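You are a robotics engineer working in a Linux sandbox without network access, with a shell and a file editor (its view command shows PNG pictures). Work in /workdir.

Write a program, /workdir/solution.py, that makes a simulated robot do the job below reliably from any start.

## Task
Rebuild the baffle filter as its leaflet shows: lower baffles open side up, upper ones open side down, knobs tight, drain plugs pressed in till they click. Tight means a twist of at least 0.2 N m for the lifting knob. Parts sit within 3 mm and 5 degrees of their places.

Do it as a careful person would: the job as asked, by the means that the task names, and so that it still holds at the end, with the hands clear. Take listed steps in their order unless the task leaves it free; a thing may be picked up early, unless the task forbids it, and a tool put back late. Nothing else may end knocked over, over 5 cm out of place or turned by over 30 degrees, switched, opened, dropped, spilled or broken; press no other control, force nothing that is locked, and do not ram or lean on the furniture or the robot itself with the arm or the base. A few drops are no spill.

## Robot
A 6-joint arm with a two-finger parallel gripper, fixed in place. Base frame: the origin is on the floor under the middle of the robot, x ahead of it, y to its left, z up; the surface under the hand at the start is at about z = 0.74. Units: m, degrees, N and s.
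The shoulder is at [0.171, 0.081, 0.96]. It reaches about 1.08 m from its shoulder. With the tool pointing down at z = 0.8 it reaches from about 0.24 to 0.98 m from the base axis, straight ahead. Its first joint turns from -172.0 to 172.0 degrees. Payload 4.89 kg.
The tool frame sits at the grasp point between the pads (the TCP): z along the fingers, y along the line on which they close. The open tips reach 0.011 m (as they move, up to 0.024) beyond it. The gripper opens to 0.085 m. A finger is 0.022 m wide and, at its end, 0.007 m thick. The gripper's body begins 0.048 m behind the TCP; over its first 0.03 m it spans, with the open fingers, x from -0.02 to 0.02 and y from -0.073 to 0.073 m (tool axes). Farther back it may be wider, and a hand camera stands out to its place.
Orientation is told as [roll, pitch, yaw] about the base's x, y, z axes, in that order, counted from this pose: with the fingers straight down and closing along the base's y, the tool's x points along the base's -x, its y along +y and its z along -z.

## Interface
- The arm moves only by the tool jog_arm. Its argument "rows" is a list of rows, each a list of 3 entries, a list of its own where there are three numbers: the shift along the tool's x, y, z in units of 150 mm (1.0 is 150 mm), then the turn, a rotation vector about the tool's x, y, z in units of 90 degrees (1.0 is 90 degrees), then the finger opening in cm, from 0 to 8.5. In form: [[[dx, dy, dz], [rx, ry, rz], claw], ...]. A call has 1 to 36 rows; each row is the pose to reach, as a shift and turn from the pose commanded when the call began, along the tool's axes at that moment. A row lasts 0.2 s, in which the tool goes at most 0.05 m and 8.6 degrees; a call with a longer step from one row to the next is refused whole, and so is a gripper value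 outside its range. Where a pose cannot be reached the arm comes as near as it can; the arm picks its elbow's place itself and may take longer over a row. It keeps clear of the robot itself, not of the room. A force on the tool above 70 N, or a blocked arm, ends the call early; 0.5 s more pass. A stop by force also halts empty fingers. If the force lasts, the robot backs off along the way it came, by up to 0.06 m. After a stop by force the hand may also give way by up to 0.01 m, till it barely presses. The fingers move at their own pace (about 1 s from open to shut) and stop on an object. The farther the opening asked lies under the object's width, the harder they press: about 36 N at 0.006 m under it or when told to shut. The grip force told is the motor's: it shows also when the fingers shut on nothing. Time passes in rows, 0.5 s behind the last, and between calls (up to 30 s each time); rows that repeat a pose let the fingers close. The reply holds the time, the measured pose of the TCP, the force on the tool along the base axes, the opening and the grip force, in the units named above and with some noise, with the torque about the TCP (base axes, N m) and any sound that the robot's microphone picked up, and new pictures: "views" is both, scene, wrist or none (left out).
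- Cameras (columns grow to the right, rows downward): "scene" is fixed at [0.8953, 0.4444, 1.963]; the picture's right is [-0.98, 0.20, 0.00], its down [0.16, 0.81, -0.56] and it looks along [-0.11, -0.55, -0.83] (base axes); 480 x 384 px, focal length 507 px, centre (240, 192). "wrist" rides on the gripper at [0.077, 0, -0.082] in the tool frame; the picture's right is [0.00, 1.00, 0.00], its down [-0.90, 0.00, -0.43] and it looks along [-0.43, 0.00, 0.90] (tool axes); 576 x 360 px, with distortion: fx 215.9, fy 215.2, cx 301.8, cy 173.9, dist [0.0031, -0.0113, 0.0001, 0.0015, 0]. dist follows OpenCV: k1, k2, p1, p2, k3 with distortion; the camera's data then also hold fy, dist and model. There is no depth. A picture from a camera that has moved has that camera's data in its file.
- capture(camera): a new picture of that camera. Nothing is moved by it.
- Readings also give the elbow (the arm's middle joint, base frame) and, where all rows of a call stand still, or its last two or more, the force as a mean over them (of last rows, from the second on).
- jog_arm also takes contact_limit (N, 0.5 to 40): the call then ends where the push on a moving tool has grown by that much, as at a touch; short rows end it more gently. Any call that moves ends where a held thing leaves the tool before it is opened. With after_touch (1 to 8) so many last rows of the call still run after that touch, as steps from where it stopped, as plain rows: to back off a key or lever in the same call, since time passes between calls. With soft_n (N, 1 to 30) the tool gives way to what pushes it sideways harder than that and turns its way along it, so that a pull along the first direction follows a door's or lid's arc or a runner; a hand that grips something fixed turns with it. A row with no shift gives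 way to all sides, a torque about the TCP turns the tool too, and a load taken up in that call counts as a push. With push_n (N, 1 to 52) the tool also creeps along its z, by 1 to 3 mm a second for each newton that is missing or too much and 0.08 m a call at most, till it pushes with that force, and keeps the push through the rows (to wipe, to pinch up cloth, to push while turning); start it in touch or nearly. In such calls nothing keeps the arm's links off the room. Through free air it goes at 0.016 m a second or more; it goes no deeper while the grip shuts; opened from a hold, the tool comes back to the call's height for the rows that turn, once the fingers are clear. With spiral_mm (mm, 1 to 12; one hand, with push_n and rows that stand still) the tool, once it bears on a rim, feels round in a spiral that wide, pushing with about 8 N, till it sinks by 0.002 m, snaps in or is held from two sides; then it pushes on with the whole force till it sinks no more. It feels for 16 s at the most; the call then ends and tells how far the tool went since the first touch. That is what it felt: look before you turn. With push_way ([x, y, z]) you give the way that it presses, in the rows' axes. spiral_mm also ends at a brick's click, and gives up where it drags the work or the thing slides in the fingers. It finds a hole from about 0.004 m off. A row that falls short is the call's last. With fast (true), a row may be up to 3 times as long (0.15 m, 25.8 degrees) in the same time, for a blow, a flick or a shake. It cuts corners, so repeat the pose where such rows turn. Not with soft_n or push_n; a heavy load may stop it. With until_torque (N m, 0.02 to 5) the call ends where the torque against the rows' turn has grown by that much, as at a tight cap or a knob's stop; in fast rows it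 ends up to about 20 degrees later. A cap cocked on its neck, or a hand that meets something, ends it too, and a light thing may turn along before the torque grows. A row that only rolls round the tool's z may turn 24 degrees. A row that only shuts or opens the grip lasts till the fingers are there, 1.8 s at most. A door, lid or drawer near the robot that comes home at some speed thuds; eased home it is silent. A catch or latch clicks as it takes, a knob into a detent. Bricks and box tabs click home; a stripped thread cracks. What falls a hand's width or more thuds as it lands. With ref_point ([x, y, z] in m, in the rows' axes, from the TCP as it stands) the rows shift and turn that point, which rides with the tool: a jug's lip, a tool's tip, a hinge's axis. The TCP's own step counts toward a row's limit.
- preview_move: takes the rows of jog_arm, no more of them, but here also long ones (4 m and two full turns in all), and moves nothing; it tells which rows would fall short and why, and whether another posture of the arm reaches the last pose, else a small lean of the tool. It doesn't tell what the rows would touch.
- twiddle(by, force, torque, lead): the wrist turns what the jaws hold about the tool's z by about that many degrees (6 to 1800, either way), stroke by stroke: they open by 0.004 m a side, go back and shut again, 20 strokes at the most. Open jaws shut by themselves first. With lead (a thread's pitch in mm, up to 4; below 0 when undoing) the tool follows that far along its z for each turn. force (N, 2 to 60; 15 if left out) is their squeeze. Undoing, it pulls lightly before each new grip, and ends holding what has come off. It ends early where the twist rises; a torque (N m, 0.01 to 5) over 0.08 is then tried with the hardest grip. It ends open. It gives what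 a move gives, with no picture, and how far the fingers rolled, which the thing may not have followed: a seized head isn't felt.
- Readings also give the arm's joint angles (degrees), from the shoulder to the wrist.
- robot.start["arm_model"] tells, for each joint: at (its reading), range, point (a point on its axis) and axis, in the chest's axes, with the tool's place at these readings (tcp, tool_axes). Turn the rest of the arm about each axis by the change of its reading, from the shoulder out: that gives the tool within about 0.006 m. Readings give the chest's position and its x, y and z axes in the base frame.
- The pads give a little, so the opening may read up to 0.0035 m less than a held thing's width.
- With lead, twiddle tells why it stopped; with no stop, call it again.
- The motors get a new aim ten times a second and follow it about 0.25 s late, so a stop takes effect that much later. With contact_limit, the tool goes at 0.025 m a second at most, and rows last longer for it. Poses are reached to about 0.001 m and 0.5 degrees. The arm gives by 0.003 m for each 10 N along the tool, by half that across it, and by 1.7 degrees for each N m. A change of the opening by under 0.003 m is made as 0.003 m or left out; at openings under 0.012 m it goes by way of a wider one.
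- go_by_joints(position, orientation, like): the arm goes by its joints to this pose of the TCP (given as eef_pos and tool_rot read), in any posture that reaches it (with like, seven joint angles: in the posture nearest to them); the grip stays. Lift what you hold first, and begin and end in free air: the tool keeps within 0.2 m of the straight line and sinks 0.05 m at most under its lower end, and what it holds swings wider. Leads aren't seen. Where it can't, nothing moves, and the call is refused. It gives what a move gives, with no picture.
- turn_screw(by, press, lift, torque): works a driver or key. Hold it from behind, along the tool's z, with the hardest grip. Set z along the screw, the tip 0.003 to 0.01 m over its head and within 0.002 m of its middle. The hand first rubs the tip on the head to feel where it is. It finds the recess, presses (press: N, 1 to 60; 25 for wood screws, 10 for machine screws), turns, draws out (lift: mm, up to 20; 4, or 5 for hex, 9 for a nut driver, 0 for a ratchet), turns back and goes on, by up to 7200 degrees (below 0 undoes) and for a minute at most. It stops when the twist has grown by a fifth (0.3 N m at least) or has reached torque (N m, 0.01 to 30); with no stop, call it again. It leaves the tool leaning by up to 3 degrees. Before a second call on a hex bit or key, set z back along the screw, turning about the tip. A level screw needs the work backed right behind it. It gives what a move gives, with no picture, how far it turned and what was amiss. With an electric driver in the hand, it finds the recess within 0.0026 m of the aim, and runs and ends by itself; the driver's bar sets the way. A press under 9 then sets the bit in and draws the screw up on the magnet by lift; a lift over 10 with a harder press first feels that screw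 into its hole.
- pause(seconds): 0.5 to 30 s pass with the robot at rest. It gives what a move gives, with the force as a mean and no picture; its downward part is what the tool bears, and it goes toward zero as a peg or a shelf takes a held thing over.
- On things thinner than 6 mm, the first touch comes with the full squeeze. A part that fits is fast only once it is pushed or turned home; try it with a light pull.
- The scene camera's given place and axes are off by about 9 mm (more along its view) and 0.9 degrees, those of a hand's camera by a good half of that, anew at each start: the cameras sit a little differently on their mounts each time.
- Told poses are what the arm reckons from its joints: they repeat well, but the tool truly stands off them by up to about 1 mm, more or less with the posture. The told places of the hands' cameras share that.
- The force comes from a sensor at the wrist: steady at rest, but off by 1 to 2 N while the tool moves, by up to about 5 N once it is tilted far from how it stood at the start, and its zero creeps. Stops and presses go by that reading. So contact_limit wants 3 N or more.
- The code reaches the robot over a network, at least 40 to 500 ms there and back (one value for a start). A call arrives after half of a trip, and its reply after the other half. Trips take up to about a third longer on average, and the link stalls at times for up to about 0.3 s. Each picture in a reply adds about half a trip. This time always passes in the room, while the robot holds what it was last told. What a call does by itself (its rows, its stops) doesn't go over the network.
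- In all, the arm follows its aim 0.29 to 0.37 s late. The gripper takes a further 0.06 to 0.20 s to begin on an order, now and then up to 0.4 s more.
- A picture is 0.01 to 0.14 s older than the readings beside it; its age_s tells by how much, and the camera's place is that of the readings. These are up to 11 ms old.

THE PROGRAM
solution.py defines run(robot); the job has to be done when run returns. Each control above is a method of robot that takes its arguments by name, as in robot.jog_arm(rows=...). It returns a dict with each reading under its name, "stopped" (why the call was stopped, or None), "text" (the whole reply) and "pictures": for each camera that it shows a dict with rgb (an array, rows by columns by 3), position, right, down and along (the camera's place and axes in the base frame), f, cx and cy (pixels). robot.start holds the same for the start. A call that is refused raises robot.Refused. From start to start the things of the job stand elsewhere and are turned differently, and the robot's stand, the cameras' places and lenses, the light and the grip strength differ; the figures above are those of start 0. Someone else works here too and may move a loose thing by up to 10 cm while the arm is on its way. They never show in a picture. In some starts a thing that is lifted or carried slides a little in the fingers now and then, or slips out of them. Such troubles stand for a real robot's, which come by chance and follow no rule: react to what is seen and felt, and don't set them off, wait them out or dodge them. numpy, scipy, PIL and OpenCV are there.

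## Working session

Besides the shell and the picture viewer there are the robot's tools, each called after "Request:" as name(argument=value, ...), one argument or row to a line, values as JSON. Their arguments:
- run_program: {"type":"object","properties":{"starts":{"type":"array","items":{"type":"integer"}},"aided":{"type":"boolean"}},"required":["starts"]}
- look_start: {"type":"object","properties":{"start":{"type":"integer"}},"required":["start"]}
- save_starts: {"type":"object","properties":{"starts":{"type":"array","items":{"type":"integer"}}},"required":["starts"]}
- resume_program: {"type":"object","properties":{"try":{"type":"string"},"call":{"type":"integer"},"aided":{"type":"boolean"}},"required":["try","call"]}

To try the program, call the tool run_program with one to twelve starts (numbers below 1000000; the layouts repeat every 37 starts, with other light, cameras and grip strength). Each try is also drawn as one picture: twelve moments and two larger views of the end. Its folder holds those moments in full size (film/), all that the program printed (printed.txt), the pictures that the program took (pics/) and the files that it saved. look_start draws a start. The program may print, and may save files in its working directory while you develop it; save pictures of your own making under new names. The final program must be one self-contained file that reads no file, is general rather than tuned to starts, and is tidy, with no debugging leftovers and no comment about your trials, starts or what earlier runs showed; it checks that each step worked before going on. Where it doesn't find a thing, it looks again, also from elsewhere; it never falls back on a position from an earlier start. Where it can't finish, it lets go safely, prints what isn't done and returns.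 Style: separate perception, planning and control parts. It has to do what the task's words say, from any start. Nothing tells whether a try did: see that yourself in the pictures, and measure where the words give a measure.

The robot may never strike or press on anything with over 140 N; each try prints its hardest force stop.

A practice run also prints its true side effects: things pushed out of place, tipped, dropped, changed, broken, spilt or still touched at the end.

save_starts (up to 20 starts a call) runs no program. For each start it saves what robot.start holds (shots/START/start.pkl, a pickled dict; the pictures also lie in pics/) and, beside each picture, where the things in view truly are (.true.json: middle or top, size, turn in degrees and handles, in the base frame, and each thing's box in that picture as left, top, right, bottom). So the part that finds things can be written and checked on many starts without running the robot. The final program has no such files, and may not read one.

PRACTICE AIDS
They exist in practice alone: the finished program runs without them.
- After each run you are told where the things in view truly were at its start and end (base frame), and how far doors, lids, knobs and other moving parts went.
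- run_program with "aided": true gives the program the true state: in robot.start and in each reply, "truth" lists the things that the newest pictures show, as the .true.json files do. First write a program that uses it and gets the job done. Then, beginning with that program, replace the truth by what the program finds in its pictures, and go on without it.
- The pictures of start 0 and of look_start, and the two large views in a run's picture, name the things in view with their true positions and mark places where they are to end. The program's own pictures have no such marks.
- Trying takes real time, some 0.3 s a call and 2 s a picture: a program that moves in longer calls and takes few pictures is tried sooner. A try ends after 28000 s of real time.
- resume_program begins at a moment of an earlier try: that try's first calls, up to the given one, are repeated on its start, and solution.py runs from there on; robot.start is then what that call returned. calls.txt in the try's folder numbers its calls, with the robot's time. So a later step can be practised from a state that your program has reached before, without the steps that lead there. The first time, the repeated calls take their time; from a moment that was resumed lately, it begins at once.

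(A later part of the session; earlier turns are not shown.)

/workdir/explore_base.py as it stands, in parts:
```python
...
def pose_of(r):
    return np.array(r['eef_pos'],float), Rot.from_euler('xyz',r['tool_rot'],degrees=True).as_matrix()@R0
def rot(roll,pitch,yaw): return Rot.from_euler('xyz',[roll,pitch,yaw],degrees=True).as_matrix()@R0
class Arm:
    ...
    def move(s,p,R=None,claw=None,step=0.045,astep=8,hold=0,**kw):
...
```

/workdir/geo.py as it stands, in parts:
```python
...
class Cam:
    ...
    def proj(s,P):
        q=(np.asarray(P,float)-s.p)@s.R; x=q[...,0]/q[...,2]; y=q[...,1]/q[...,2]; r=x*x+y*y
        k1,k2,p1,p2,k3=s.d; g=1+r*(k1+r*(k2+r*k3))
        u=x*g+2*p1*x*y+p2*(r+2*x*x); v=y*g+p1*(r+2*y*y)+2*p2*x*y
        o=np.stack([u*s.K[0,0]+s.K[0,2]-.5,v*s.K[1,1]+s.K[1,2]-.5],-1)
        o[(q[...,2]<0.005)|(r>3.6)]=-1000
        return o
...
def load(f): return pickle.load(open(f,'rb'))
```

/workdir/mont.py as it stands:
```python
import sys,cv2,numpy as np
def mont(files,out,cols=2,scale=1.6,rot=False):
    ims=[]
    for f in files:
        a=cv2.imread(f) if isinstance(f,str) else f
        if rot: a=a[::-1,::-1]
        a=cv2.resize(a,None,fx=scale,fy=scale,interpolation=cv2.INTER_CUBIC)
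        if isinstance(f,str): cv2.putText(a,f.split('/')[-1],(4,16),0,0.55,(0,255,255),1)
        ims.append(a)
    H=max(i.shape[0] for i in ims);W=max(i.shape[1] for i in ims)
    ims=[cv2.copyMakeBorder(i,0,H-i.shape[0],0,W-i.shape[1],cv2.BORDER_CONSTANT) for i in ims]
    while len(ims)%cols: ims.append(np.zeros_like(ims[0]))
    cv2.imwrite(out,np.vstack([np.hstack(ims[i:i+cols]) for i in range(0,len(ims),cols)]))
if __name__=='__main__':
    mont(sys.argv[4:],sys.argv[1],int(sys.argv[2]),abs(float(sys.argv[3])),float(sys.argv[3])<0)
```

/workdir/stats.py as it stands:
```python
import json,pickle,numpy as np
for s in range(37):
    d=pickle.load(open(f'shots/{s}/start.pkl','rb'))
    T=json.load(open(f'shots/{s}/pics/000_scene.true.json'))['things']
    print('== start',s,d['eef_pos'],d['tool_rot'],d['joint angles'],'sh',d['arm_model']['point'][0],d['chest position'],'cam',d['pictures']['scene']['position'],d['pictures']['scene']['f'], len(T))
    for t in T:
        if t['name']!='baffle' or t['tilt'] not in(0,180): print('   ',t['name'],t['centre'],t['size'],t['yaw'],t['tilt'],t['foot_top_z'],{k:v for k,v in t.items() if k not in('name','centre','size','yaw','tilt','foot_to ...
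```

View /workdir/v/a.png

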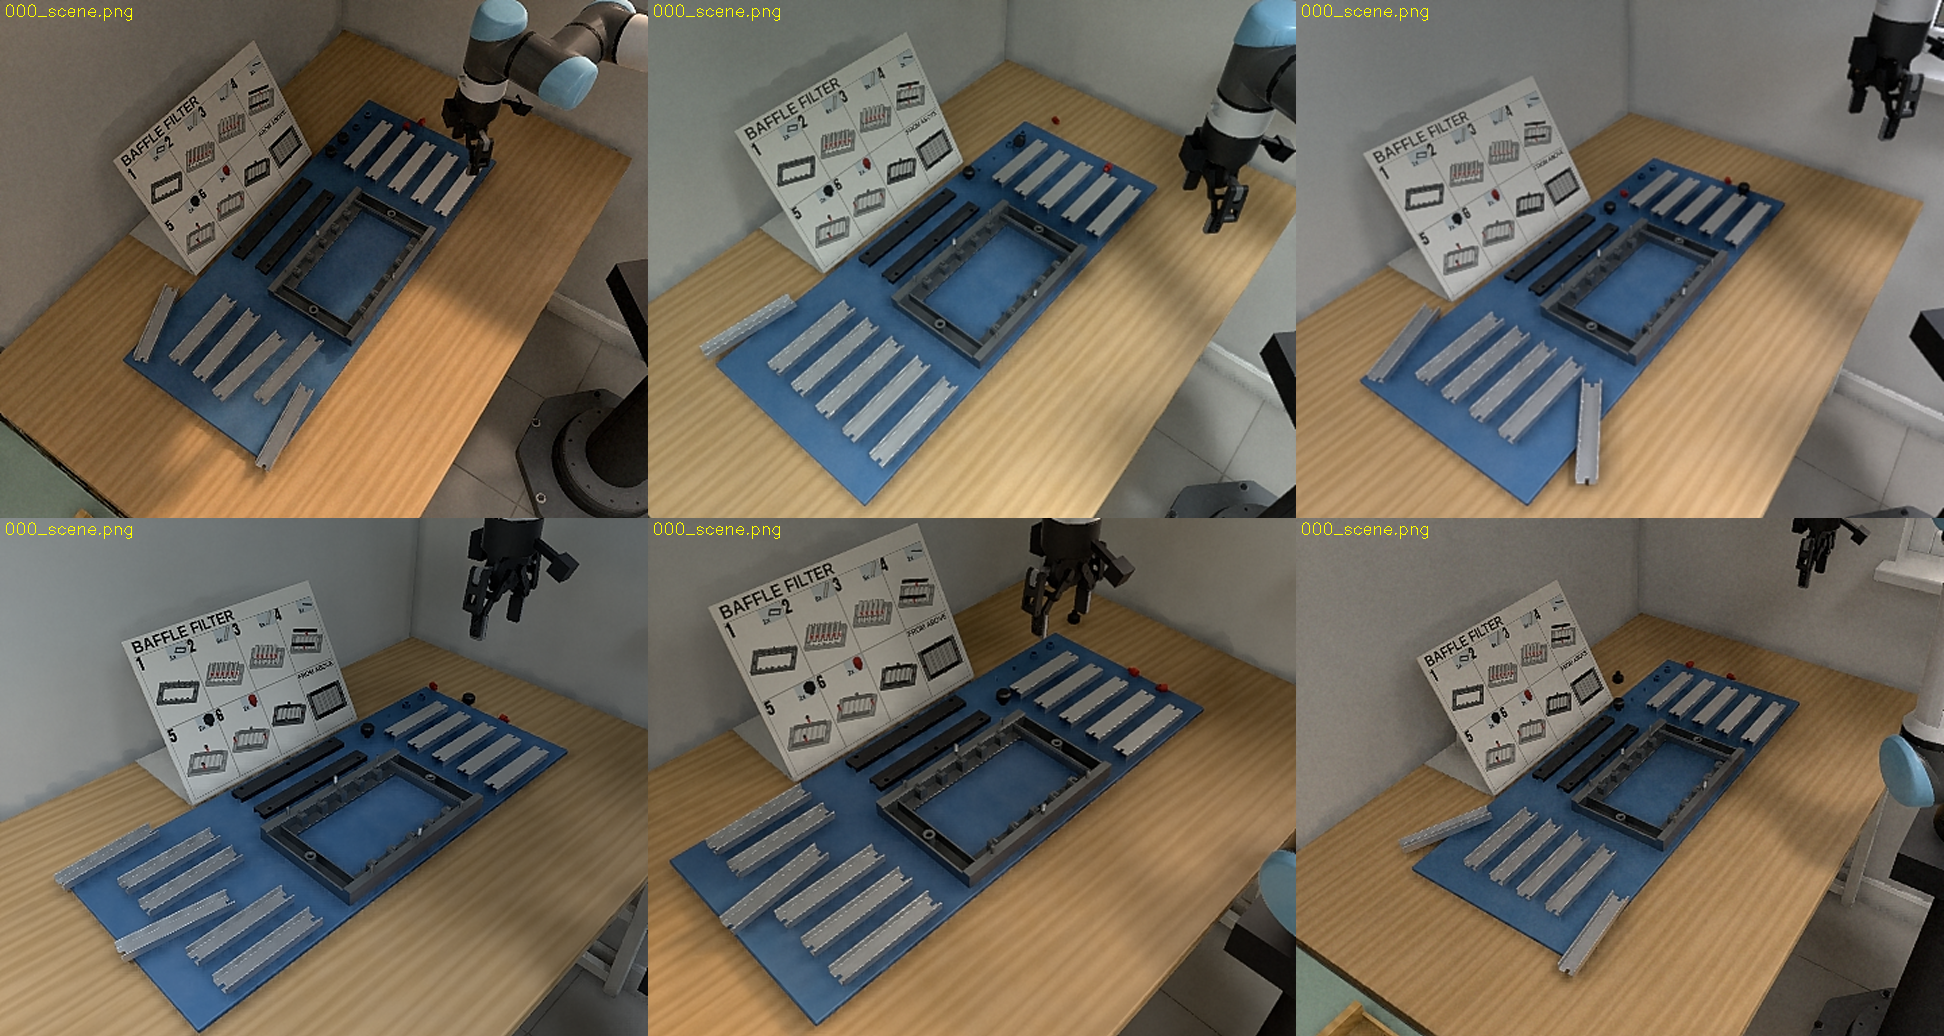

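```bash
cd /workdir; cut -c1-170 runs/006_start5/printed.txt | grep -v '^    ' | head -70; head -20 runs/006_start5/calls.txt | cut -c1-200; python3 stats.py | grep -A7 'start 5 '
```

```text
STOP stopped in row 8: the force on the tool changed by as much as was asked; the commanded pose now lies on the row's line, as far along as the tool got
touch table 5.6 [0.4499, -0.0002, 0.7635] [0.1, 0.1, 0.0] F [0.1, 0.5, 0.9] T [-0.08, 0.02, -0.01] w 0.0304 0.0 | stopped in row 8: the force on the tool changed by as mu
rest 6.8 [0.4499, -0.0002, 0.7635] [0.1, 0.1, 0.0] F [0.0, 0.6, 0.4] T [-0.09, 0.02, 0.0] w 0.0304 0.0 | None {'mean force': [-0.01, 0.63, 0.55]}
shot over 12.7 [0.535, 0.4554, 0.8592] [0.0, 0.2, 89.9] F [-0.1, 0.7, -0.1] T [-0.12, -0.02, 0.0] w 0.0464 0.1 | None {'mean force': [-0.09, 0.76, 0.06], "joints allow a 
down 14.2 [0.535, 0.4549, 0.7801] [0.0, 0.2, 89.9] F [0.1, 0.6, 0.1] T [-0.09, 0.01, 0.01] w 0.0464 0.0 | None {"joints allow a turn about the tool's z of": [230.0, -110.
grip 0.0 15.8 [0.535, 0.4549, 0.7801] [0.0, 0.2, 89.9] F [-0.5, 0.4, 0.5] T [-0.03, -0.05, 0.01] w 0.03 43.0 | None {'mean force': [-0.29, 0.4, 0.49], "joints allow a tur
hover 21.6 [0.6289, 0.2606, 0.8245] [-0.2, -0.4, 0.1] F [-0.3, 0.5, -0.1] T [-0.1, -0.07, 0.01] w 0.03 43.0 | None {'mean force': [0.01, 0.52, -0.61], "joints allow a tur
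shot lower 22.6 [0.6289, 0.2606, 0.8246] [-0.2, -0.4, 0.1] F [-0.2, 0.3, -0.3] T [-0.06, -0.03, 0.01] w 0.03 42.8 | None {'mean force': [-0.23, 0.41, -0.32], "joints allo
STOP stopped in row 8: the force on the tool changed by as much as was asked; the commanded pose now lies on the row's line, as far along as the tool got
seat 25.2 [0.6288, 0.2604, 0.7956] [-0.2, -0.4, 0.1] F [-0.6, -0.1, 2.1] T [-0.05, -0.05, 0.01] w 0.03 42.9 | stopped in row 8: the force on the tool changed by as much a
shot seated 26.2 [0.6288, 0.2604, 0.7956] [-0.2, -0.3, 0.1] F [-0.3, 0.1, 1.6] T [-0.06, -0.06, 0.0] w 0.03 42.9 | None {'mean force': [-0.2, 0.04, 1.81], "joints allow a
grip 3.6 27.3 [0.6288, 0.2607, 0.7956] [-0.1, -0.3, 0.2] F [-0.1, 1.3, 0.4] T [-0.18, -0.01, -0.01] w 0.03 0.0 | stopped in row 1: the force on the tool passed its limit 
shot after 29.5 [0.6289, 0.2603, 0.8603] [-0.1, -0.2, 0.2] F [0.0, 0.6, -0.1] T [-0.11, -0.01, 0.0] w 0.0355 0.0 | None {'mean force': [0.01, 0.59, -0.09], "joints allow 
shot over 33.8 [0.5949, 0.4551, 0.8601] [0.1, 0.0, 90.0] F [-0.3, 0.7, 0.5] T [-0.13, -0.05, 0.0] w 0.0456 0.1 | None {'mean force': [-0.39, 0.68, 0.66], "joints allow a 
down 35.3 [0.5949, 0.4551, 0.7817] [0.1, 0.0, 90.0] F [-0.4, 1.1, -0.2] T [-0.18, -0.06, -0.01] w 0.0456 0.0 | None {"joints allow a turn about the tool's z of": [230.0, 
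grip 0.0 37.0 [0.5949, 0.4551, 0.7816] [0.0, 0.0, 90.0] F [-0.2, 1.1, -0.2] T [-0.2, -0.05, 0.01] w 0.03 42.6 | None {'mean force': [-0.49, 1.05, -0.06], "joints allow a 
hover 42.9 [0.6291, 0.214, 0.825] [0.0, -0.1, 0.0] F [-0.3, 0.8, 0.0] T [-0.12, -0.05, 0.01] w 0.03 42.9 | None {'mean force': [0.29, 0.75, -0.41], "joints allow a turn a
shot lower 43.9 [0.6291, 0.214, 0.8252] [0.0, -0.1, 0.0] F [-0.2, 0.7, 0.0] T [-0.12, -0.04, 0.0] w 0.03 42.7 | None {'mean force': [-0.16, 0.74, 0.08], "joints allow a t
STOP stopped in row 9: the force on the tool changed by as much as was asked; the commanded pose now lies on the row's line, as far along as the tool got
seat 46.8 [0.629, 0.2135, 0.7874] [0.0, -0.1, 0.0] F [-1.1, 0.9, 0.5] T [-0.15, -0.18, 0.01] w 0.03 42.6 | stopped in row 9: the force on the tool changed by as much as w
shot seated 47.8 [0.629, 0.2135, 0.7874] [0.0, -0.1, 0.0] F [-0.7, 0.7, -0.1] T [-0.11, -0.11, 0.02] w 0.03 42.5 | None {'mean force': [-0.67, 0.7, 0.4], "joints allow a 
grip 3.6 49.7 [0.629, 0.2135, 0.7874] [0.0, -0.1, 0.0] F [-0.7, 0.8, 0.2] T [-0.12, -0.1, 0.01] w 0.0355 0.0 | None {'mean force': [-0.65, 0.76, 0.16], "joints allow a tu
shot after 51.9 [0.6294, 0.2143, 0.86] [0.0, -0.1, 0.0] F [0.4, 1.0, 0.5] T [-0.16, 0.06, -0.02] w 0.0355 0.0 | None {'mean force': [0.31, 0.92, 0.48], "joints allow a tu
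shot over 56.2 [0.5354, -0.1447, 0.8598] [0.2, -0.2, 90.1] F [-0.3, 1.2, 0.3] T [-0.19, -0.04, 0.0] w 0.046 0.1 | None {'mean force': [-0.24, 1.2, 0.1], "joints allow a t
down 57.7 [0.5353, -0.1444, 0.7809] [0.2, -0.2, 90.1] F [-0.1, -0.2, 0.1] T [0.01, -0.02, 0.01] w 0.0456 0.1 | None {"joints allow a turn about the tool's z of": [290.0, 
grip 0.0 60.0 [0.5352, -0.1444, 0.781] [0.2, -0.2, 90.1] F [-0.2, 0.1, -0.1] T [-0.02, -0.05, 0.0] w 0.03 42.9 | None {'mean force': [-0.37, 0.16, 0.32], "joints allow a 
hover 65.9 [0.6288, 0.2377, 0.8298] [0.1, 0.2, 0.0] F [0.2, 0.8, -0.4] T [-0.13, 0.03, 0.0] w 0.03 43.1 | None {'mean force': [0.14, 0.94, -0.62], "joints allow a turn ab
shot upper 66.9 [0.6288, 0.2377, 0.8298] [0.1, 0.2, 0.0] F [0.1, 0.7, -0.4] T [-0.11, 0.0, 0.0] w 0.03 42.6 | None {'mean force': [0.09, 0.72, -0.52], "joints allow a tur
STOP stopped in row 8: the force on the tool changed by as much as was asked; the commanded pose now lies on the row's line, as far along as the tool got
seat 69.7 [0.6297, 0.2378, 0.7949] [0.1, -0.1, 0.0] F [0.0, 1.0, 0.9] T [-0.17, -0.1, 0.02] w 0.03 43.3 | stopped in row 8: the force on the tool changed by as much as wa
shot seated 70.7 [0.6296, 0.2378, 0.7949] [0.1, -0.1, 0.0] F [0.0, 0.9, 0.8] T [-0.14, -0.05, 0.01] w 0.03 42.3 | None {'mean force': [-0.09, 0.92, 1.06], "joints allow a
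grip 3.6 72.0 [0.6292, 0.2371, 0.7946] [-0.2, 0.3, 0.0] F [-0.3, 0.8, 0.0] T [-0.13, -0.03, 0.0] w 0.036 0.0 | None {'mean force': [-0.27, 0.77, 0.34], "joints allow a tu
shot after 74.3 [0.6291, 0.2376, 0.8601] [-0.2, 0.3, 0.0] F [-0.4, 0.5, 0.4] T [-0.07, -0.09, 0.0] w 0.036 0.0 | None {'mean force': [-0.37, 0.66, 0.14], "joints allow a 
shot over 78.6 [0.7685, 0.1702, 0.8591] [0.4, 0.2, 89.9] F [0.2, 0.2, 0.0] T [-0.03, 0.03, 0.0] w 0.0456 0.1 | None {'mean force': [0.2, 0.26, -0.03], "joints allow a tur
down 80.1 [0.7686, 0.17, 0.7757] [0.4, 0.2, 89.9] F [0.1, 1.3, 0.1] T [-0.19, 0.0, 0.01] w 0.0456 0.0 | None {"joints allow a turn about the tool's z of": [260.0, -80.0],
grip 0.0 81.7 [0.7686, 0.1701, 0.7759] [0.4, 0.2, 89.9] F [0.2, 1.5, 0.1] T [-0.22, -0.03, 0.02] w 0.0295 42.6 | None {'mean force': [0.06, 1.34, 0.09], "joints allow a t
hover 86.5 [0.5322, 0.1703, 0.8326] [0.4, 0.1, 89.9] F [-0.3, 0.8, -0.6] T [-0.11, -0.04, 0.01] w 0.0295 43.0 | None {'mean force': [0.14, 1.05, -1.35], "joints allow a t
shot bar 87.5 [0.5322, 0.1702, 0.8327] [0.4, 0.1, 89.9] F [-0.3, 0.8, -0.7] T [-0.11, -0.05, 0.01] w 0.0295 42.2 | None {'mean force': [-0.21, 0.85, -0.68], "joints allow
STOP stopped in row 7: the force on the tool changed by as much as was asked; the commanded pose now lies on the row's line, as far along as the tool got
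seat 90.1 [0.5326, 0.1697, 0.8039] [0.4, 0.1, 89.8] F [-0.4, -0.1, 1.7] T [-0.02, -0.01, -0.04] w 0.0295 42.7 | stopped in row 7: the force on the tool changed by as much
shot seated 91.1 [0.5326, 0.1697, 0.8039] [0.4, 0.1, 89.8] F [-0.1, 0.2, 0.8] T [-0.02, -0.02, 0.0] w 0.0295 43.0 | None {'mean force': [-0.19, 0.11, 0.77], "joints allow
grip 3.8 92.6 [0.5326, 0.1698, 0.8039] [0.4, 0.1, 89.8] F [-0.1, 0.0, 0.7] T [-0.02, -0.02, 0.01] w 0.0389 0.0 | None {'mean force': [-0.15, 0.14, 0.71], "joints allow a 
shot after 94.9 [0.5327, 0.1699, 0.8599] [0.4, 0.1, 89.8] F [-0.2, 0.2, 0.2] T [-0.04, -0.02, 0.0] w 0.0389 0.0 | None {'mean force': [-0.09, 0.29, 0.15], "joints allow a
shot over 98.4 [0.8112, -0.042, 0.8602] [0.0, 0.0, 90.4] F [-0.2, 1.1, 0.1] T [-0.17, -0.03, 0.01] w 0.0456 0.0 | None {'mean force': [-0.17, 1.13, 0.25], "joints allow a
down 99.9 [0.8112, -0.0419, 0.7872] [0.0, 0.0, 90.4] F [-0.4, 1.1, 0.5] T [-0.18, -0.05, 0.01] w 0.0456 0.0 | None {"joints allow a turn about the tool's z of": [270.0, -
grip 0.0 101.5 [0.8112, -0.0419, 0.7874] [0.0, 0.0, 90.4] F [-0.5, 1.1, 0.8] T [-0.16, -0.05, 0.01] w 0.0281 42.6 | None {'mean force': [-0.32, 1.03, 0.7], "joints allow 
hover 108.3 [0.5248, 0.145, 0.8448] [0.0, 0.0, 90.4] F [-0.2, 0.5, 0.3] T [-0.09, -0.04, 0.01] w 0.0281 43.0 | None {'mean force': [-0.1, 0.68, 0.12], "joints allow a tur
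shot knob 109.3 [0.5249, 0.1449, 0.8448] [0.0, 0.0, 90.4] F [-0.1, 0.6, 0.4] T [-0.1, -0.02, 0.01] w 0.0281 43.0 | None {'mean force': [-0.14, 0.58, 0.34], "joints allow 
STOP stopped in row 6: the force on the tool changed by as much as was asked; the commanded pose now lies on the row's line, as far along as the tool got
seat 111.3 [0.5247, 0.1454, 0.8323] [0.0, 0.0, 90.4] F [-0.3, 1.1, 1.7] T [-0.17, 0.01, 0.01] w 0.0281 43.3 | stopped in row 6: the force on the tool changed by as much a
shot seated 112.3 [0.5247, 0.1454, 0.8323] [0.0, 0.0, 90.4] F [0.0, 0.9, 0.7] T [-0.15, -0.02, 0.01] w 0.0281 43.0 | None {'mean force': [0.06, 0.94, 0.84], "joints allow
twiddle 178.3 [0.524, 0.1448, 0.8309] [0.5, -0.6, -149.7] F [-0.1, 0.5, 0.6] T [-0.09, -0.01, 0.0] w 0.0413 0.1 | None {'mean force': [0.01, 0.52, 0.61], 'stops so far': 
shot tw 179.3 [0.524, 0.1448, 0.8309] [0.5, -0.6, -149.7] F [0.0, 0.4, 0.8] T [-0.07, -0.01, 0.0] w 0.0413 0.2 | None {'mean force': [-0.04, 0.44, 0.61], "joints allow a 
twiddle 243.3 [0.5249, 0.145, 0.8301] [-0.2, -0.3, -150.4] F [-0.5, 0.8, 0.4] T [-0.12, -0.08, 0.02] w 0.0413 0.0 | None {'mean force': [-0.44, 0.77, 0.49], 'stops so far
shot tw 244.3 [0.5249, 0.145, 0.8301] [-0.2, -0.3, -150.4] F [-0.5, 0.8, 0.5] T [-0.13, -0.07, 0.01] w 0.0413 0.1 | None {'mean force': [-0.53, 0.83, 0.58], "joints allow
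twiddle 269.5 [0.5248, 0.1447, 0.8302] [-0.7, 0.3, -61.5] F [-0.1, 1.2, 0.2] T [-0.18, -0.03, 0.0] w 0.0415 0.0 | the twist at the wrist rose to the torque asked for {'me
shot tw 270.5 [0.5248, 0.1448, 0.8302] [-0.6, 0.3, -61.5] F [-0.1, 1.3, 0.1] T [-0.19, -0.03, 0.02] w 0.0415 0.1 | None {'mean force': [-0.19, 1.25, 0.03], "joints allow 
grip 4.5 272.2 [0.5248, 0.1447, 0.8302] [-0.6, 0.3, -61.5] F [-0.1, 1.2, 0.1] T [-0.18, -0.02, -0.01] w 0.0456 0.1 | None {'mean force': [-0.18, 1.26, 0.02], "joints allo
shot after 274.4 [0.5248, 0.1447, 0.8801] [-0.6, 0.3, -61.5] F [-0.6, 0.8, 0.4] T [-0.13, -0.07, 0.0] w 0.0456 0.0 | None {'mean force': [-0.5, 0.92, 0.45], "joints allow
1 1.9 s jog_arm
2 3.1 s jog_arm
3 5.6 s jog_arm
4 6.8 s pause
5 8.2 s jog_arm
6 11.6 s jog_arm
7 12.7 s jog_arm
8 14.2 s jog_arm
9 15.8 s jog_arm
10 17.0 s jog_arm
11 20.2 s jog_arm
12 21.6 s jog_arm
13 22.6 s jog_arm
14 25.2 s jog_arm
15 26.2 s jog_arm
16 27.3 s jog_arm
17 28.5 s jog_arm
18 29.5 s jog_arm
19 32.8 s jog_arm
20 33.8 s jog_arm
== start 5 [0.5378, -0.0019, 1.0914] [0.0, 0.0, 0.0] [-16.6, -4.1, 0.0, 101.5, 97.4, 90.0, -16.6] sh [0.06, 0.0, 0.0] [-0.0001, -0.0001, 0.9601] cam [0.0738 0.792  1.4692] 486.2 16
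    keeper bar [0.769, 0.145, 0.755] [0.256, 0.03, 0.011] -90.0 0 [0.75, 0.761] {}
    keeper bar [0.831, 0.145, 0.755] [0.256, 0.03, 0.011] 90.0 0 [0.75, 0.761] {}
    lifting knob [0.811, -0.043, 0.763] [0.028, 0.027, 0.027] 4.0 0 [0.75, 0.777] {}
    lifting knob [0.754, -0.306, 0.753] [0.028, 0.027, 0.027] -164.0 0 [0.74, 0.767] {}
    drain plug [0.84, -0.293, 0.758] [0.016, 0.016, 0.022] 132.0 90 [0.75, 0.766] {}
== start 6 [0.4321, -0.4009, 1.0578] [0.0, 0.0, 0.0] [-61.3, 6.3, 0.0, 95.8, 102.1, 90.0, -61.3] sh [0.06, 0.0, 0.0] [-0.0001, -0.0001, 0.9601] cam [0.5669 0.4551 1.5374] 502.7 16
    baffle [0.731, -0.044, 0.754] [0.03, 0.17, 0.014] -45.0 32 [0.74, 0.768] {}
```

```bash
cd /workdir; time python3 dimparts.py 2>&1 | tail -3 | cut -c1-250; python3 - <<'E'
import pickle,glob
for f in sorted(glob.glob('runs/006_start5/s1[7-9]*.pkl'))[:1]:
    r=pickle.load(open(f,'rb')); print(r.get('truth')); print({k:v for k,v in r['pictures']['wrist'].items() if k!='rgb'}); print(r['text'])
E
grep -n '^    ' runs/006_start5/printed.txt | tail -4 | cut -c1-900
```

```text
2 1338 med 0.247 [ 0.8399 -0.2917  0.7586 -0.4262  0.6588 -0.303   0.7485 -0.1324] [-3.4036  1.8045 -9.0497] [ 0.118  -0.095   0.6054]
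1.5 1303 med 0.227 [ 0.8399 -0.2917  0.7586 -0.424   0.6588 -0.303   0.7485 -0.1332] [-3.4036  1.8045 -9.0497] [ 0.118  -0.095   0.6054]
{'R': 7.88, 'H': 21.19, 'z0': 9.06, 'r': 4.18, 'z1': 2.17, 'rt': 2.86}
[{'name': 'baffle', 'centre': [0.618, 0.26, 0.763], 'size': [0.03, 0.17, 0.014], 'yaw': -90.0, 'tilt': 0, 'foot_top_z': [0.756, 0.77]}, {'name': 'baffle', 'centre': [0.619, 0.214, 0.763], 'size': [0.03, 0.17, 0.014], 'yaw': -90.0, 'tilt': 0, 'foot_top_z': [0.756, 0.77]}, {'name': 'baffle', 'centre': [0.658, 0.512, 0.757], 'size': [0.03, 0.17, 0.014], 'yaw': -9.0, 'tilt': 0, 'foot_top_z': [0.75, 0.764]}, {'name': 'baffle', 'centre': [0.715, 0.445, 0.757], 'size': [0.03, 0.17, 0.014], 'yaw': 0.0, 'tilt': 0, 'foot_top_z': [0.75, 0.764]}, {'name': 'baffle', 'centre': [0.775, 0.445, 0.757], 'size': [0.03, 0.17, 0.014], 'yaw': 0.0, 'tilt': 0, 'foot_top_z': [0.75, 0.764]}, {'name': 'baffle', 'centre': [0.852, 0.51, 0.757], 'size': [0.03, 0.17, 0.014], 'yaw': -178.0, 'tilt': 0, 'foot_top_z': [0.75, 0.764]}, {'name': 'baffle', 'centre': [0.619, 0.237, 0.771], 'size': [0.03, 0.17, 0.014], 'yaw': 90.0, 'tilt': 180, 'foot_top_z': [0.764, 0.778]}, {'name': 'baffle', 'centre': [0.595, -0.155, 0.757], 'size': [0.03, 0.17, 0.014], 'yaw': -180.0, 'tilt': 180, 'foot_top_z': [0.75, 0.764]}, {'name': 'baffle', 'centre': [0.655, -0.155, 0.757], 'size': [0.03, 0.17, 0.014], 'yaw': -180.0, 'tilt': 180, 'foot_top_z': [0.75, 0.764]}, {'name': 'baffle', 'centre': [0.715, -0.155, 0.757], 'size': [0.03, 0.17, 0.014], 'yaw': -180.0, 'tilt': 180, 'foot_top_z': [0.75, 0.764]}, {'name': 'baffle', 'centre': [0.775, -0.155, 0.757], 'size': [0.03, 0.17, 0.014], 'yaw': -180.0, 'tilt': 180, 'foot_top_z': [0.75, 0.764]}, {'name': 'keeper bar', 'centre': [0.532, 0.145, 0.783], 'size': [0.256, 0.03, 0.011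], 'yaw': -90.0, 'tilt': 0, 'foot_top_z': [0.778, 0.789]}, {'name': 'keeper bar', 'centre': [0.831, 0.145, 0.755], 'size': [0.256, 0.03, 0.011], 'yaw': 90.0, 'tilt': 0, 'foot_top_z': [0.75, 0.761]}, {'name': 'lifting knob', 'centre': [0.811, -0.043, 0.763], 'size': [0.028, 0.027, 0.027], 'yaw': 4.0, 'tilt': 0, 'foot_top_z': [0.75, 0.777]}, {'name': 'lifting knob', 'centre': [0.754, -0.306, 0.753], 'size': [0.028, 0.027, 0.027], 'yaw': -164.0, 'tilt': 0, 'foot_top_z': [0.74, 0.767]}, {'name': 'drain plug', 'centre': [0.841, -0.291, 0.758], 'size': [0.016, 0.016, 0.022], 'yaw': 65.0, 'tilt': 90, 'foot_top_z': [0.748, 0.768]}]
{'position': array([ 0.811 , -0.1179,  0.9424]), 'right': array([-1.    , -0.005 , -0.0011]), 'down': array([-0.005 ,  0.9025,  0.4307]), 'along': array([-0.0011,  0.4306, -0.9025]), 'f': 215.9, 'cx': 301.8, 'cy': 173.9, 'fy': 215.2, 'dist': array([ 0.0031, -0.0113,  0.0001,  0.0015,  0.    ]), 'model': 'radial', 'age_s': 0.029}
time_s: 98.4
eef_pos: [0.8112, -0.042, 0.8602]
tool_rot: [0.0, 0.0, 90.4]
force: [-0.2, 1.1, 0.1]
mean force: [-0.17, 1.13, 0.25]
torque: [-0.17, -0.03, 0.01]
gripper_width: 0.0456
grip_force: 0.0
joint angles: [-13.5, 42.5, 0.0, 73.3, 115.9, 90.0, -103.8]
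elbow: [0.341, -0.0601, 1.2729]
joints allow a turn about the tool's z of: [270.0, -70.0]
chest position: [-0.0001, -0.0001, 0.9601]
chest axes: [[1.0, 0.0, 0.0], [0.0, 1.0, 0.0], [0.0, 0.0, 1.0]]
stops so far: 1, the hardest at 70 N
57:    time_s: 111.3 / eef_pos: [0.5247, 0.1454, 0.8323] / tool_rot: [0.0, 0.0, 90.4] / force: [-0.3, 1.1, 1.7] / torque: [-0.17, 0.01, 0.01] / gripper_width: 0.0281 / grip_force: 43.3 / joint angles: [1.4, 15.1, 0.0, 123.9, 139.0, 90.0, -89.0] / elbow: [0.1708, 0.01, 1.37] / joints allow a turn about the tool's z of: [260.0, -80.0] / chest position: [-0.0001, -0.0001, 0.9601] / chest axes: [[1.0, 0.0, 0.0], [0.0, 1.0, 0.0], [0.0, 0.0, 1.0]] / stops so far: 1, the hardest at 70 N / stopped in row 6: the force on the tool changed by as much as was asked; the commanded pose now lies on the row's line, as far along as the tool got
60:    time_s: 178.3 / eef_pos: [0.524, 0.1448, 0.8309] / tool_rot: [0.5, -0.6, -149.7] / force: [-0.1, 0.5, 0.6] / mean force: [0.01, 0.52, 0.61] / torque: [-0.09, -0.01, 0.0] / gripper_width: 0.0413 / grip_force: 0.1 / joint angles: [1.7, 15.4, 0.0, 123.7, 138.8, 90.8, 151.4] / elbow: [0.1719, 0.0099, 1.37] / chest position: [-0.0001, -0.0001, 0.9601] / chest axes: [[1.0, 0.0, 0.0], [0.0, 1.0, 0.0], [0.0, 0.0, 1.0]] / stops so far: 1, the hardest at 70 N / fingers rolled: 1140.0 / strokes: 7
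63:    time_s: 243.3 / eef_pos: [0.5249, 0.145, 0.8301] / tool_rot: [-0.2, -0.3, -150.4] / force: [-0.5, 0.8, 0.4] / mean force: [-0.44, 0.77, 0.49] / torque: [-0.12, -0.08, 0.02] / gripper_width: 0.0413 / grip_force: 0.0 / joint angles: [1.3, 15.5, 0.0, 123.7, 138.8, 90.0, 151.7] / elbow: [0.173, 0.0101, 1.3702] / chest position: [-0.0001, -0.0001, 0.9601] / chest axes: [[1.0, 0.0, 0.0], [0.0, 1.0, 0.0], [0.0, 0.0, 1.0]] / stops so far: 1, the hardest at 70 N / fingers rolled: 900.0 / strokes: 6
66:    time_s: 269.5 / eef_pos: [0.5248, 0.1447, 0.8302] / tool_rot: [-0.7, 0.3, -61.5] / force: [-0.1, 1.2, 0.2] / mean force: [-0.12, 1.22, 0.04] / torque: [-0.18, -0.03, 0.0] / gripper_width: 0.0415 / grip_force: 0.0 / joint angles: [1.3, 15.6, 0.0, 123.4, 138.3, 90.0, 62.8] / elbow: [0.1741, 0.0099, 1.369] / chest position: [-0.0001, -0.0001, 0.9601] / chest axes: [[1.0, 0.0, 0.0], [0.0, 1.0, 0.0], [0.0, 0.0, 1.0]] / stops so far: 1, the hardest at 70 N / fingers rolled: 130.0 / strokes: 3 / stopped: the twist at the wrist rose to the torque asked for
real	0m5.852s
user	0m8.578s
sys	0m0.853s
```

```bash
cd /workdir; cat explore_base.py > solution.py; cat >> solution.py <<'E'
def tipd(w): return 0.011+np.sqrt(0.0575**2-(w/2-0.0057)**2)-0.044
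def Ryp(yaw,pitch=0): return Rot.from_euler('z',yaw,degrees=True).as_matrix()@rot(0,pitch,0)
def run(robot):
    a=Arm(robot); n=[0]
    skip=set(robot.start)|{'truth','mean force',"joints allow a turn about the tool's z of",'stops so far'}
    def say(tag,r,full=False):
        print(tag,r['time_s'],r['eef_pos'],r['tool_rot'],'q7',r['joint angles'][-1],'F',r['force'],'T',r['torque'],'w',r['gripper_width'],r['grip_force'],'|',(r['stopped'] or '')[:70],{k:v for k,v in r.items() if k not in skip})
        if full: print('   ',r['text'].split('chest axes')[-1][55:].replace('\n',' / '))
    def shot(tag,v='wrist'):
        r=robot.jog_arm(rows=[[[0,0,0],[0,0,0],a.claw]],views=v); a.last=r; n[0]+=1
        pickle.dump({k:v for k,v in r.items()},open('s%02d_%s.pkl'%(n[0],tag),'wb'))
        for k,p in r['pictures'].items(): cv2.imwrite('s%02d_%s_%s.png'%(n[0],tag,k),p['rgb'][:,:,::-1])
        print('shot',tag,[(t['centre'],t['tilt']) for t in r.get('truth',[]) if 'plug' in t['name']])
    def grip(c):
        a.claw=c; r=robot.jog_arm(rows=[[[0,0,0],[0,0,0],c]]); a.last=r; say('grip %.1f'%c,r); return r
    def up(z): return a.move([a.p[0],a.p[1],z])
    def pick(x,y,ztip,yaw,w,op):
        if a.p[2]<0.86: up(0.86)
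        R=Ryp(yaw); a.move([x,y,0.86],R,claw=op)
        say('down',a.move([x,y,ztip+tipd(w)],hold=1)); grip(0.0); up(0.86)
    for yaw,c in((0,8.5),(40,8.5),(85,3),(130,3),(175,0)):
        a.move([0.33,0.52,1.02],Ryp(yaw),claw=c,hold=2); shot('hand','both')
    a.move([0.5,0.2,0.95],Ryp(60))
    ang=np.degrees(-0.424); d=np.array([np.cos(-0.424),np.sin(-0.424)])
    H=np.array([0.8399,-0.2917])+d*0.004
    a.move([H[0],H[1],0.82],Ryp(ang),claw=3,hold=1); shot('overplug')
    say('down',a.move([H[0],H[1],0.7525+tipd(0.016)],hold=1)); grip(0); up(0.82); shot('held')
    a.move([0.42,0.0,0.83],Ryp(-90))
    a.move([0.42,0,0.7425+tipd(0.016)+0.008]); say('lay',a.move([0.42,0,0.7425+tipd(0.016)-0.002],step=0.004,contact_limit=4)); grip(2.6); up(0.83); shot('laid')
    say('pause',robot.pause(seconds=2)); shot('laid2')
    R=Ryp(90,-60)
    if R[2,0]<0: R=Ryp(90,60)
    if R[1,2]<0: R=Ryp(-90,60) if Ryp(-90,60)[2,0]>0 else Ryp(-90,-60)
    print(R.round(2))
    Ht=np.array([-0.011+0.0065*0.866,0,tipd(0.016)-0.0065*0.5])
    H=np.array([0.42,0,0.748]); p=H-R@Ht
    a.move([0.42,0,0.86],Ryp(90) if abs((Ryp(90).T@R)[1,1]-1)<0.1 else Ryp(-90))
    a.move(p+[0,0,0.1],R); say('pre',a.move(p+[0,0,0.03],hold=1)); shot('lean','both')
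    say('down',a.move(p,step=0.005,contact_limit=5,hold=1)); grip(0); shot('gripped'); up(0.86); shot('held60')
    R2=R@Rot.from_euler('y',-90,degrees=True).as_matrix()
    down=R.T@np.array([0,1.,0])
    if (R2@down)[2]>0: R2=R@Rot.from_euler('y',90,degrees=True).as_matrix()
    print(R2.round(2),R2@down)
    S=np.array([0.619,0.145-0.1474,0.772+0.00625]); p=S-R2@Ht
    a.move(p+[0,0,0.06],R2); say('hover',a.move(p+[0,0,0.016],hold=2)); shot('hoverplug','both')
    r=a.move(p,step=0.003,contact_limit=5); say('insert',r,True); print('head bottom above socket',r['eef_pos'][2]-p[2]); shot('inserted')
    grip(2.4); shot('released'); up(0.85); a.move([S[0],S[1],0.83],Ryp(0),claw=0,hold=2); shot('overpress')
    r=a.move([S[0],S[1],0.772+0.0125+tipd(0)],step=0.005,contact_limit=4); say('touch',r,True)
    r=robot.jog_arm(rows=[[[0,0,0],[0,0,0],0]]*15,push_n=50); say('push',r,True); a.p,a.R=pose_of(r)
    r=robot.jog_arm(rows=[[[0,0,0],[0,0,0],0]]*2); say('hold',r,True)
    say('up',up(0.84)); grip(4.5); shot('pressed')
    pick(0.769,0.145+0.025,0.7525,90,0.03,4.6)
    a.move([0.533,0.17,0.87]); a.move([0.533,0.17,0.832],hold=2)
    r=a.move([0.533,0.17,0.798],step=0.005,contact_limit=8); say('seat',r)
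    grip(3.8); up(0.86)
    pick(0.811,-0.043,0.763,90,0.027,4.6)
    a.move([0.525,0.145,0.87]); a.move([0.525,0.145,0.86],Ryp(168),astep=8); a.move([0.525,0.145,0.845],hold=2)
    r=a.move([0.525,0.145,0.825],step=0.004,contact_limit=4); say('seat',r)
    grip(2.65)
    def roll(deg,dz,c,per=23.5,pre=[],post=[],**kw):
        m=int(np.ceil(abs(deg)/per)); rows=[[[0,0,dz*i/m/0.15],[0,0,deg*i/m/90],c] for i in range(1,m+1)]
        rows=[[[0,0,0],[0,0,0],x] for x in pre]+rows+[[rows[-1][0],rows[-1][1],x] for x in post]
        r=robot.jog_arm(rows=rows,**kw); a.last=r; return r
    for i in range(9):
        q=a.last['joint angles'][-1]
        r=roll(165-q,0.0009,2.65,until_torque=0.12); say('stroke',r,bool(r['stopped']))
        if r['stopped']: break
        q=r['joint angles'][-1]
        r=roll(-165-q,0,3.5,pre=[3.5],post=[2.65],**({'fast':True} if i%2 else {})); say('back',r)
    say('rest',robot.pause(seconds=0.5)); grip(3.5); 
    if a.last['joint angles'][-1]>100: say('back',roll(-90,0,3.5))
    grip(0)
    for i in range(8):
        r=roll(3,0,0); say('step',r,True)
        if abs(r['torque'][2])>0.45: break
    grip(4.0); a.p,a.R=pose_of(a.last); up(0.88); shot('after')
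E
```

```text
(no output)
```

Request:
run_program(
  starts=[5],
  aided=true,
)

```text
start 5: the program ran to its end; ended at 140 s after 84 calls; force stops 1, the hardest at 70 N; side effects: none; picture: runs/007_start5/film.png
truly, at the start (base frame, m): baffle middle [0.535, 0.445, 0.757], turned 0.0 degrees; baffle middle [0.595, 0.445, 0.757], turned 0.0 degrees; baffle middle [0.658, 0.512, 0.757], turned -9.0 degrees; baffle middle [0.715, 0.445, 0.757], turned 0.0 degrees; baffle middle [0.775, 0.445, 0.757], turned 0.0 degrees; baffle middle [0.852, 0.51, 0.757], turned -178.0 degrees; baffle middle [0.535, -0.155, 0.757], turned -180.0 degrees; baffle middle [0.595, -0.155, 0.757], turned -180.0 degrees; baffle middle [0.655, -0.155, 0.757], turned -180.0 degrees; baffle middle [0.715, -0.155, 0.757], turned -180.0 degrees; baffle middle [0.775, -0.155, 0.757], turned -180.0 degrees; keeper bar middle [0.769, 0.145, 0.755], turned -90.0 degrees; keeper bar middle [0.831, 0.145, 0.755], turned 90.0 degrees; lifting knob middle [0.811, -0.043, 0.763], turned 4.0 degrees; lifting knob middle [0.754, -0.306, 0.753], turned -164.0 degrees; drain plug middle [0.84, -0.293, 0.758], turned 132.0 degrees
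truly, at the end (base frame, m): baffle middle [0.535, 0.445, 0.757], turned 0.0 degrees; baffle middle [0.595, 0.445, 0.757], turned 0.0 degrees; baffle middle [0.658, 0.512, 0.757], turned -9.0 degrees; baffle middle [0.715, 0.445, 0.757], turned 0.0 degrees; baffle middle [0.775, 0.445, 0.757], turned 0.0 degrees; baffle middle [0.852, 0.51, 0.757], turned -178.0 degrees; baffle middle [0.535, -0.155, 0.757], turned -180.0 degrees; baffle middle [0.595, -0.155, 0.757], turned -180.0 degrees; baffle middle [0.655, -0.155, 0.757], turned -180.0 degrees; baffle middle [0.715, -0.155, 0.757], turned -180.0 degrees; baffle middle [0.775, -0.155, 0.757], turned -180.0 degrees; keeper bar middle [0.533, 0.145, 0.783], turned -90.0 degrees; keeper bar middle [0.831, 0.145, 0.755], turned 90.0 degrees; lifting knob middle [0.525, 0.145, 0.808], turned 36.0 degrees; lifting knob middle [0.754, -0.306, 0.753], turned -164.0 degrees; drain plug middle [0.619, -0.002, 0.774], turned 76.0 degrees
line, as far along as the tool got"}
grip 2.6 123.2 [0.5248, 0.1452, 0.8321] [-0.1, -0.2, 167.9] q7 -166.6 F [-0.8, 0.0, 0.7] T [-0.02, -0.11, 0.0] w 0.0281 20.0 |  {}
stroke 124.3 [0.5248, 0.1452, 0.8321] [-0.1, -0.2, 123.0] q7 -121.7 F [-0.4, 0.1, -0.2] T [0.0, -0.03, 0.02] w 0.0276 2.7 | stopped in row 3: the held thing left the tool; the commanded pose is  {'stopped in row 3': 'the held thing left the tool; the commanded pose is now the measured one'}
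    tops so far: 1, the hardest at 70 N / stopped in row 3: the held thing left the tool; the commanded pose is now the measured one
rest 125.5 [0.5248, 0.1452, 0.832] [0.0, -0.2, 123.0] q7 -121.7 F [-0.4, -0.2, 0.2] T [0.01, -0.06, 0.01] w 0.0276 1.7 |  {}
grip 3.5 126.8 [0.5248, 0.1452, 0.832] [0.0, -0.2, 123.0] q7 -121.7 F [-0.3, 0.0, 0.2] T [-0.01, -0.05, 0.0] w 0.0352 0.0 |  {}
grip 0.0 128.2 [0.5248, 0.1452, 0.8322] [0.0, -0.2, 123.0] q7 -121.7 F [-0.4, 0.2, 0.6] T [-0.03, -0.06, 0.01] w 0.0276 42.7 |  {}
step 129.2 [0.5248, 0.1452, 0.8322] [0.0, -0.2, 120.2] q7 -118.9 F [0.0, 0.3, 0.7] T [-0.05, -0.01, 0.04] w 0.0276 42.5 |  {}
    tops so far: 1, the hardest at 70 N
step 130.2 [0.5248, 0.1452, 0.8322] [0.0, -0.2, 116.9] q7 -115.6 F [-0.1, 1.1, 0.7] T [-0.17, -0.02, 0.04] w 0.0276 42.5 |  {}
    tops so far: 1, the hardest at 70 N
step 131.2 [0.5248, 0.1452, 0.8322] [0.0, -0.2, 114.1] q7 -112.8 F [0.0, 0.4, 0.3] T [-0.08, 0.0, 0.03] w 0.0276 42.5 |  {}
    tops so far: 1, the hardest at 70 N
step 132.2 [0.5248, 0.1452, 0.8321] [0.0, -0.2, 110.8] q7 -109.5 F [-0.1, 0.8, 0.0] T [-0.12, 0.0, 0.03] w 0.0276 42.6 |  {}
    tops so far: 1, the hardest at 70 N
step 133.2 [0.5248, 0.1452, 0.8321] [0.0, -0.2, 108.0] q7 -106.7 F [-0.8, 0.4, 0.5] T [-0.09, -0.11, 0.03] w 0.0276 42.2 |  {}
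    tops so far: 1, the hardest at 70 N
step 134.3 [0.5248, 0.1452, 0.8321] [0.0, -0.2, 105.0] q7 -103.8 F [-0.5, 0.9, 0.2] T [-0.14, -0.06, 0.03] w 0.0276 42.7 |  {}
    tops so far: 1, the hardest at 70 N
step 135.3 [0.5249, 0.1452, 0.8321] [0.0, -0.2, 102.0] q7 -100.7 F [-0.1, 0.8, 0.0] T [-0.14, -0.01, 0.03] w 0.0276 42.9 |  {}
    tops so far: 1, the hardest at 70 N
step 136.3 [0.5249, 0.1452, 0.8321] [0.0, -0.2, 98.8] q7 -97.5 F [-0.7, 0.4, 0.9] T [-0.07, -0.09, 0.05] w 0.0276 42.9 |  {}
    tops so far: 1, the hardest at 70 N
grip 4.0 137.7 [0.5249, 0.1452, 0.8321] [0.0, -0.2, 98.8] q7 -97.5 F [-0.7, 0.5, 0.8] T [-0.1, -0.1, 0.01] w 0.04 0.1 |  {}
shot after [([0.619, -0.002, 0.774], 0), ([0.659, -0.304, 0.748], 90)]
```

```bash
cd /workdir; cut -c1-260 runs/007_start5/printed.txt | head -52; python3 mont.py v/a.png 4 0.85 runs/007_start5/s{06,07,08,10,11,12,13,14,15,16,17,18}*wrist.png; python3 - <<'E'
import cv2,glob,numpy as np
from geo import *
o=[]
for f in sorted(glob.glob('runs/007_start5/s0[1-5]*.pkl'))+glob.glob('runs/007_start5/s1*lean.pkl')+glob.glob('runs/007_start5/s1*hoverplug.pkl'):
    r=load(f); c=Cam(r['pictures']['scene']); u=c.proj(np.array([r['eef_pos']])+[0,0,0.08])[0].astype(int)
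    im=np.pad(((c.rgb/255)**0.6*255).astype('uint8'),((200,200),(200,200),(0,0)))[u[1]+100:u[1]+300,u[0]+100:u[0]+300,::-1]
    o.append(cv2.resize(im,None,fx=2.4,fy=2.4,interpolation=cv2.INTER_CUBIC))
o.append(o[0]*0)
cv2.imwrite('v/b.png',np.vstack([np.hstack(o[:4]),np.hstack(o[4:])]))
E
```

```text
shot hand [([0.84, -0.293, 0.758], 90), ([0.659, -0.304, 0.748], 90)]
shot hand []
shot hand []
shot hand []
shot hand []
shot overplug [([0.84, -0.293, 0.758], 90)]
down 29.4 [0.8434, -0.2932, 0.7767] [0.0, -0.1, -24.3] q7 -5.5 F [-0.1, 0.6, 0.1] T [-0.11, -0.01, 0.01] w 0.03 0.1 |  {}
grip 0.0 30.9 [0.8435, -0.2932, 0.7771] [0.0, 0.0, -24.3] q7 -5.5 F [-0.1, 0.7, 0.5] T [-0.11, -0.02, -0.01] w 0.0151 42.9 |  {}
shot held [([0.84, -0.292, 0.801], 90)]
STOP stopped in row 3: the force on the tool changed by as much as was asked; the commanded pose now lies on the row's line, as far along as the tool got
lay 39.5 [0.4204, -0.0004, 0.7672] [-0.2, 0.0, -89.8] q7 68.0 F [0.4, 0.0, 1.1] T [0.0, 0.05, 0.0] w 0.0151 42.6 | stopped in row 3: the force on the tool changed by as much as was aske {'stopped in row 3': "the force on the tool changed by as much as was aske
grip 2.6 40.9 [0.4205, -0.0005, 0.7671] [-0.2, 0.0, -89.8] q7 68.0 F [-0.6, 0.4, 0.2] T [-0.08, -0.1, -0.01] w 0.0264 0.0 |  {}
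shot laid [([0.421, 0.003, 0.748], 90)]
pause 46.0 [0.42, -0.0002, 0.83] [-0.2, 0.0, -89.8] q7 68.0 F [-0.3, 0.7, 0.1] T [-0.1, -0.04, -0.01] w 0.0264 0.1 |  {}
shot laid2 [([0.421, 0.003, 0.748], 90)]
[[-0.    1.   -0.  ]
 [ 0.5   0.    0.87]
 [ 0.87  0.   -0.5 ]]
pre 51.8 [0.4196, -0.0157, 0.7934] [0.3, 60.1, -89.9] q7 22.3 F [-0.8, -2.0, 2.0] T [-0.17, -0.08, -0.02] w 0.0264 0.0 |  {}
shot lean [([0.421, 0.003, 0.748], 90)]
down 55.5 [0.4193, -0.0158, 0.7633] [0.3, 60.0, -90.0] q7 22.4 F [-0.5, -2.2, 2.7] T [-0.24, -0.07, 0.0] w 0.0264 0.1 |  {}
grip 0.0 56.9 [0.4193, -0.0158, 0.7634] [0.2, 60.0, -90.0] q7 22.4 F [-0.6, -2.3, 2.8] T [-0.21, -0.07, 0.01] w 0.0149 42.2 |  {}
shot gripped [([0.419, 0.003, 0.748], 90)]
shot held60 [([0.419, 0.003, 0.845], 90)]
[[-0.    1.    0.  ]
 [ 0.87  0.   -0.5 ]
 [-0.5   0.   -0.87]] [ 2.22044605e-16  2.22044605e-16 -1.00000000e+00]
hover 65.3 [0.6188, 0.012, 0.8109] [0.2, -30.0, -90.5] q7 90.3 F [0.0, 1.3, -0.3] T [-0.19, 0.01, 0.01] w 0.0149 42.3 |  {}
shot hoverplug [([0.619, -0.004, 0.792], 0), ([0.659, -0.304, 0.748], 90)]
STOP stopped in row 6: the force on the tool changed by as much as was asked; the commanded pose now lies on the row's line, as far along as the tool got
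insert 68.5 [0.6192, 0.012, 0.7986] [0.2, -29.9, -90.5] q7 90.2 F [0.4, 1.9, -4.1] T [-0.17, -0.03, 0.03] w 0.0156 43.0 | stopped in row 6: the force on the tool changed by as much as was aske {'stopped in row 6': "the force on the tool changed by as much as w
    1.0]] / stopped in row 6: the force on the tool changed by as much as was asked; the commanded pose now lies on the row's line, as far along as the tool got
head bottom above socket 0.00467231328578277
shot inserted [([0.619, -0.003, 0.781], 6), ([0.659, -0.304, 0.748], 90)]
grip 2.4 70.9 [0.6184, 0.0126, 0.7996] [0.2, -30.0, -90.5] q7 90.4 F [0.0, 1.8, -0.3] T [-0.26, 0.01, 0.01] w 0.0244 0.0 |  {}
shot released [([0.619, -0.003, 0.781], 6), ([0.659, -0.304, 0.748], 90)]
shot overpress [([0.619, -0.003, 0.781], 6)]
STOP stopped in row 5: the force on the tool changed by as much as was asked; the commanded pose now lies on the row's line, as far along as the tool got
touch 79.9 [0.6185, -0.0023, 0.8149] [-0.1, -0.1, 0.3] q7 -14.3 F [-0.5, 1.5, -0.1] T [-0.22, -0.07, 0.02] w 0.0 31.8 | stopped in row 5: the force on the tool changed by as much as was aske {'stopped in row 5': "the force on the tool changed by as much as was
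    topped in row 5: the force on the tool changed by as much as was asked; the commanded pose now lies on the row's line, as far along as the tool got
push 83.7 [0.6188, -0.001, 0.8086] [0.1, -0.2, 0.3] q7 -14.3 F [-11.6, 6.6, 51.7] T [0.14, 0.4, -0.02] w 0.0 32.6 |  {'heard': 'snap'}
    .0002, 1.0]] / heard: snap
hold 84.9 [0.6188, -0.001, 0.8086] [0.1, -0.2, 0.3] q7 -14.3 F [-11.6, 6.6, 51.7] T [0.13, 0.4, -0.01] w 0.0 32.6 |  {}
    .0002, 1.0]]
up 85.9 [0.6185, -0.0019, 0.8191] [-0.1, -0.1, 0.3] q7 -14.3 F [-0.5, 0.8, -0.4] T [-0.13, -0.07, -0.01] w 0.0 31.9 |  {}
grip 4.5 87.8 [0.6182, -0.0017, 0.8193] [-0.1, -0.1, 0.3] q7 -14.3 F [-0.5, 1.1, 0.0] T [-0.19, -0.06, 0.0] w 0.0449 0.1 |  {}
shot pressed [([0.619, -0.002, 0.774], 0)]
STOP stopped in row 3: the force on the tool passed its limit at 70 N (the readings are from after the stop); the commanded pose is now the measured one
down 94.4 [0.7705, 0.1689, 0.7716] [0.2, 0.3, 89.9] q7 -87.1 F [-1.3, -0.6, 3.3] T [-0.15, -0.06, -0.01] w 0.0449 0.1 | stopped in row 3: the force on the tool passed its limit at 70 N (the  {'stopped in row 3': 'the force on the tool passed its limit at 70 N 
grip 0.0 96.2 [0.7721, 0.1691, 0.7734] [0.0, 0.3, 89.9] q7 -87.0 F [2.8, 1.1, 6.5] T [-0.08, -0.07, -0.03] w 0.0295 42.8 |  {}
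STOP stopped in row 7: the force on the tool changed by as much as was asked; the commanded pose now lies on the row's line, as far along as the tool got
seat 103.4 [0.5333, 0.1695, 0.8013] [0.3, 0.4, 89.9] q7 -85.5 F [-0.4, 0.9, 0.8] T [-0.13, 0.02, -0.01] w 0.0295 42.9 | stopped in row 7: the force on the tool changed by as much as was aske {'stopped in row 7': "the force on the tool changed by as much as was
```

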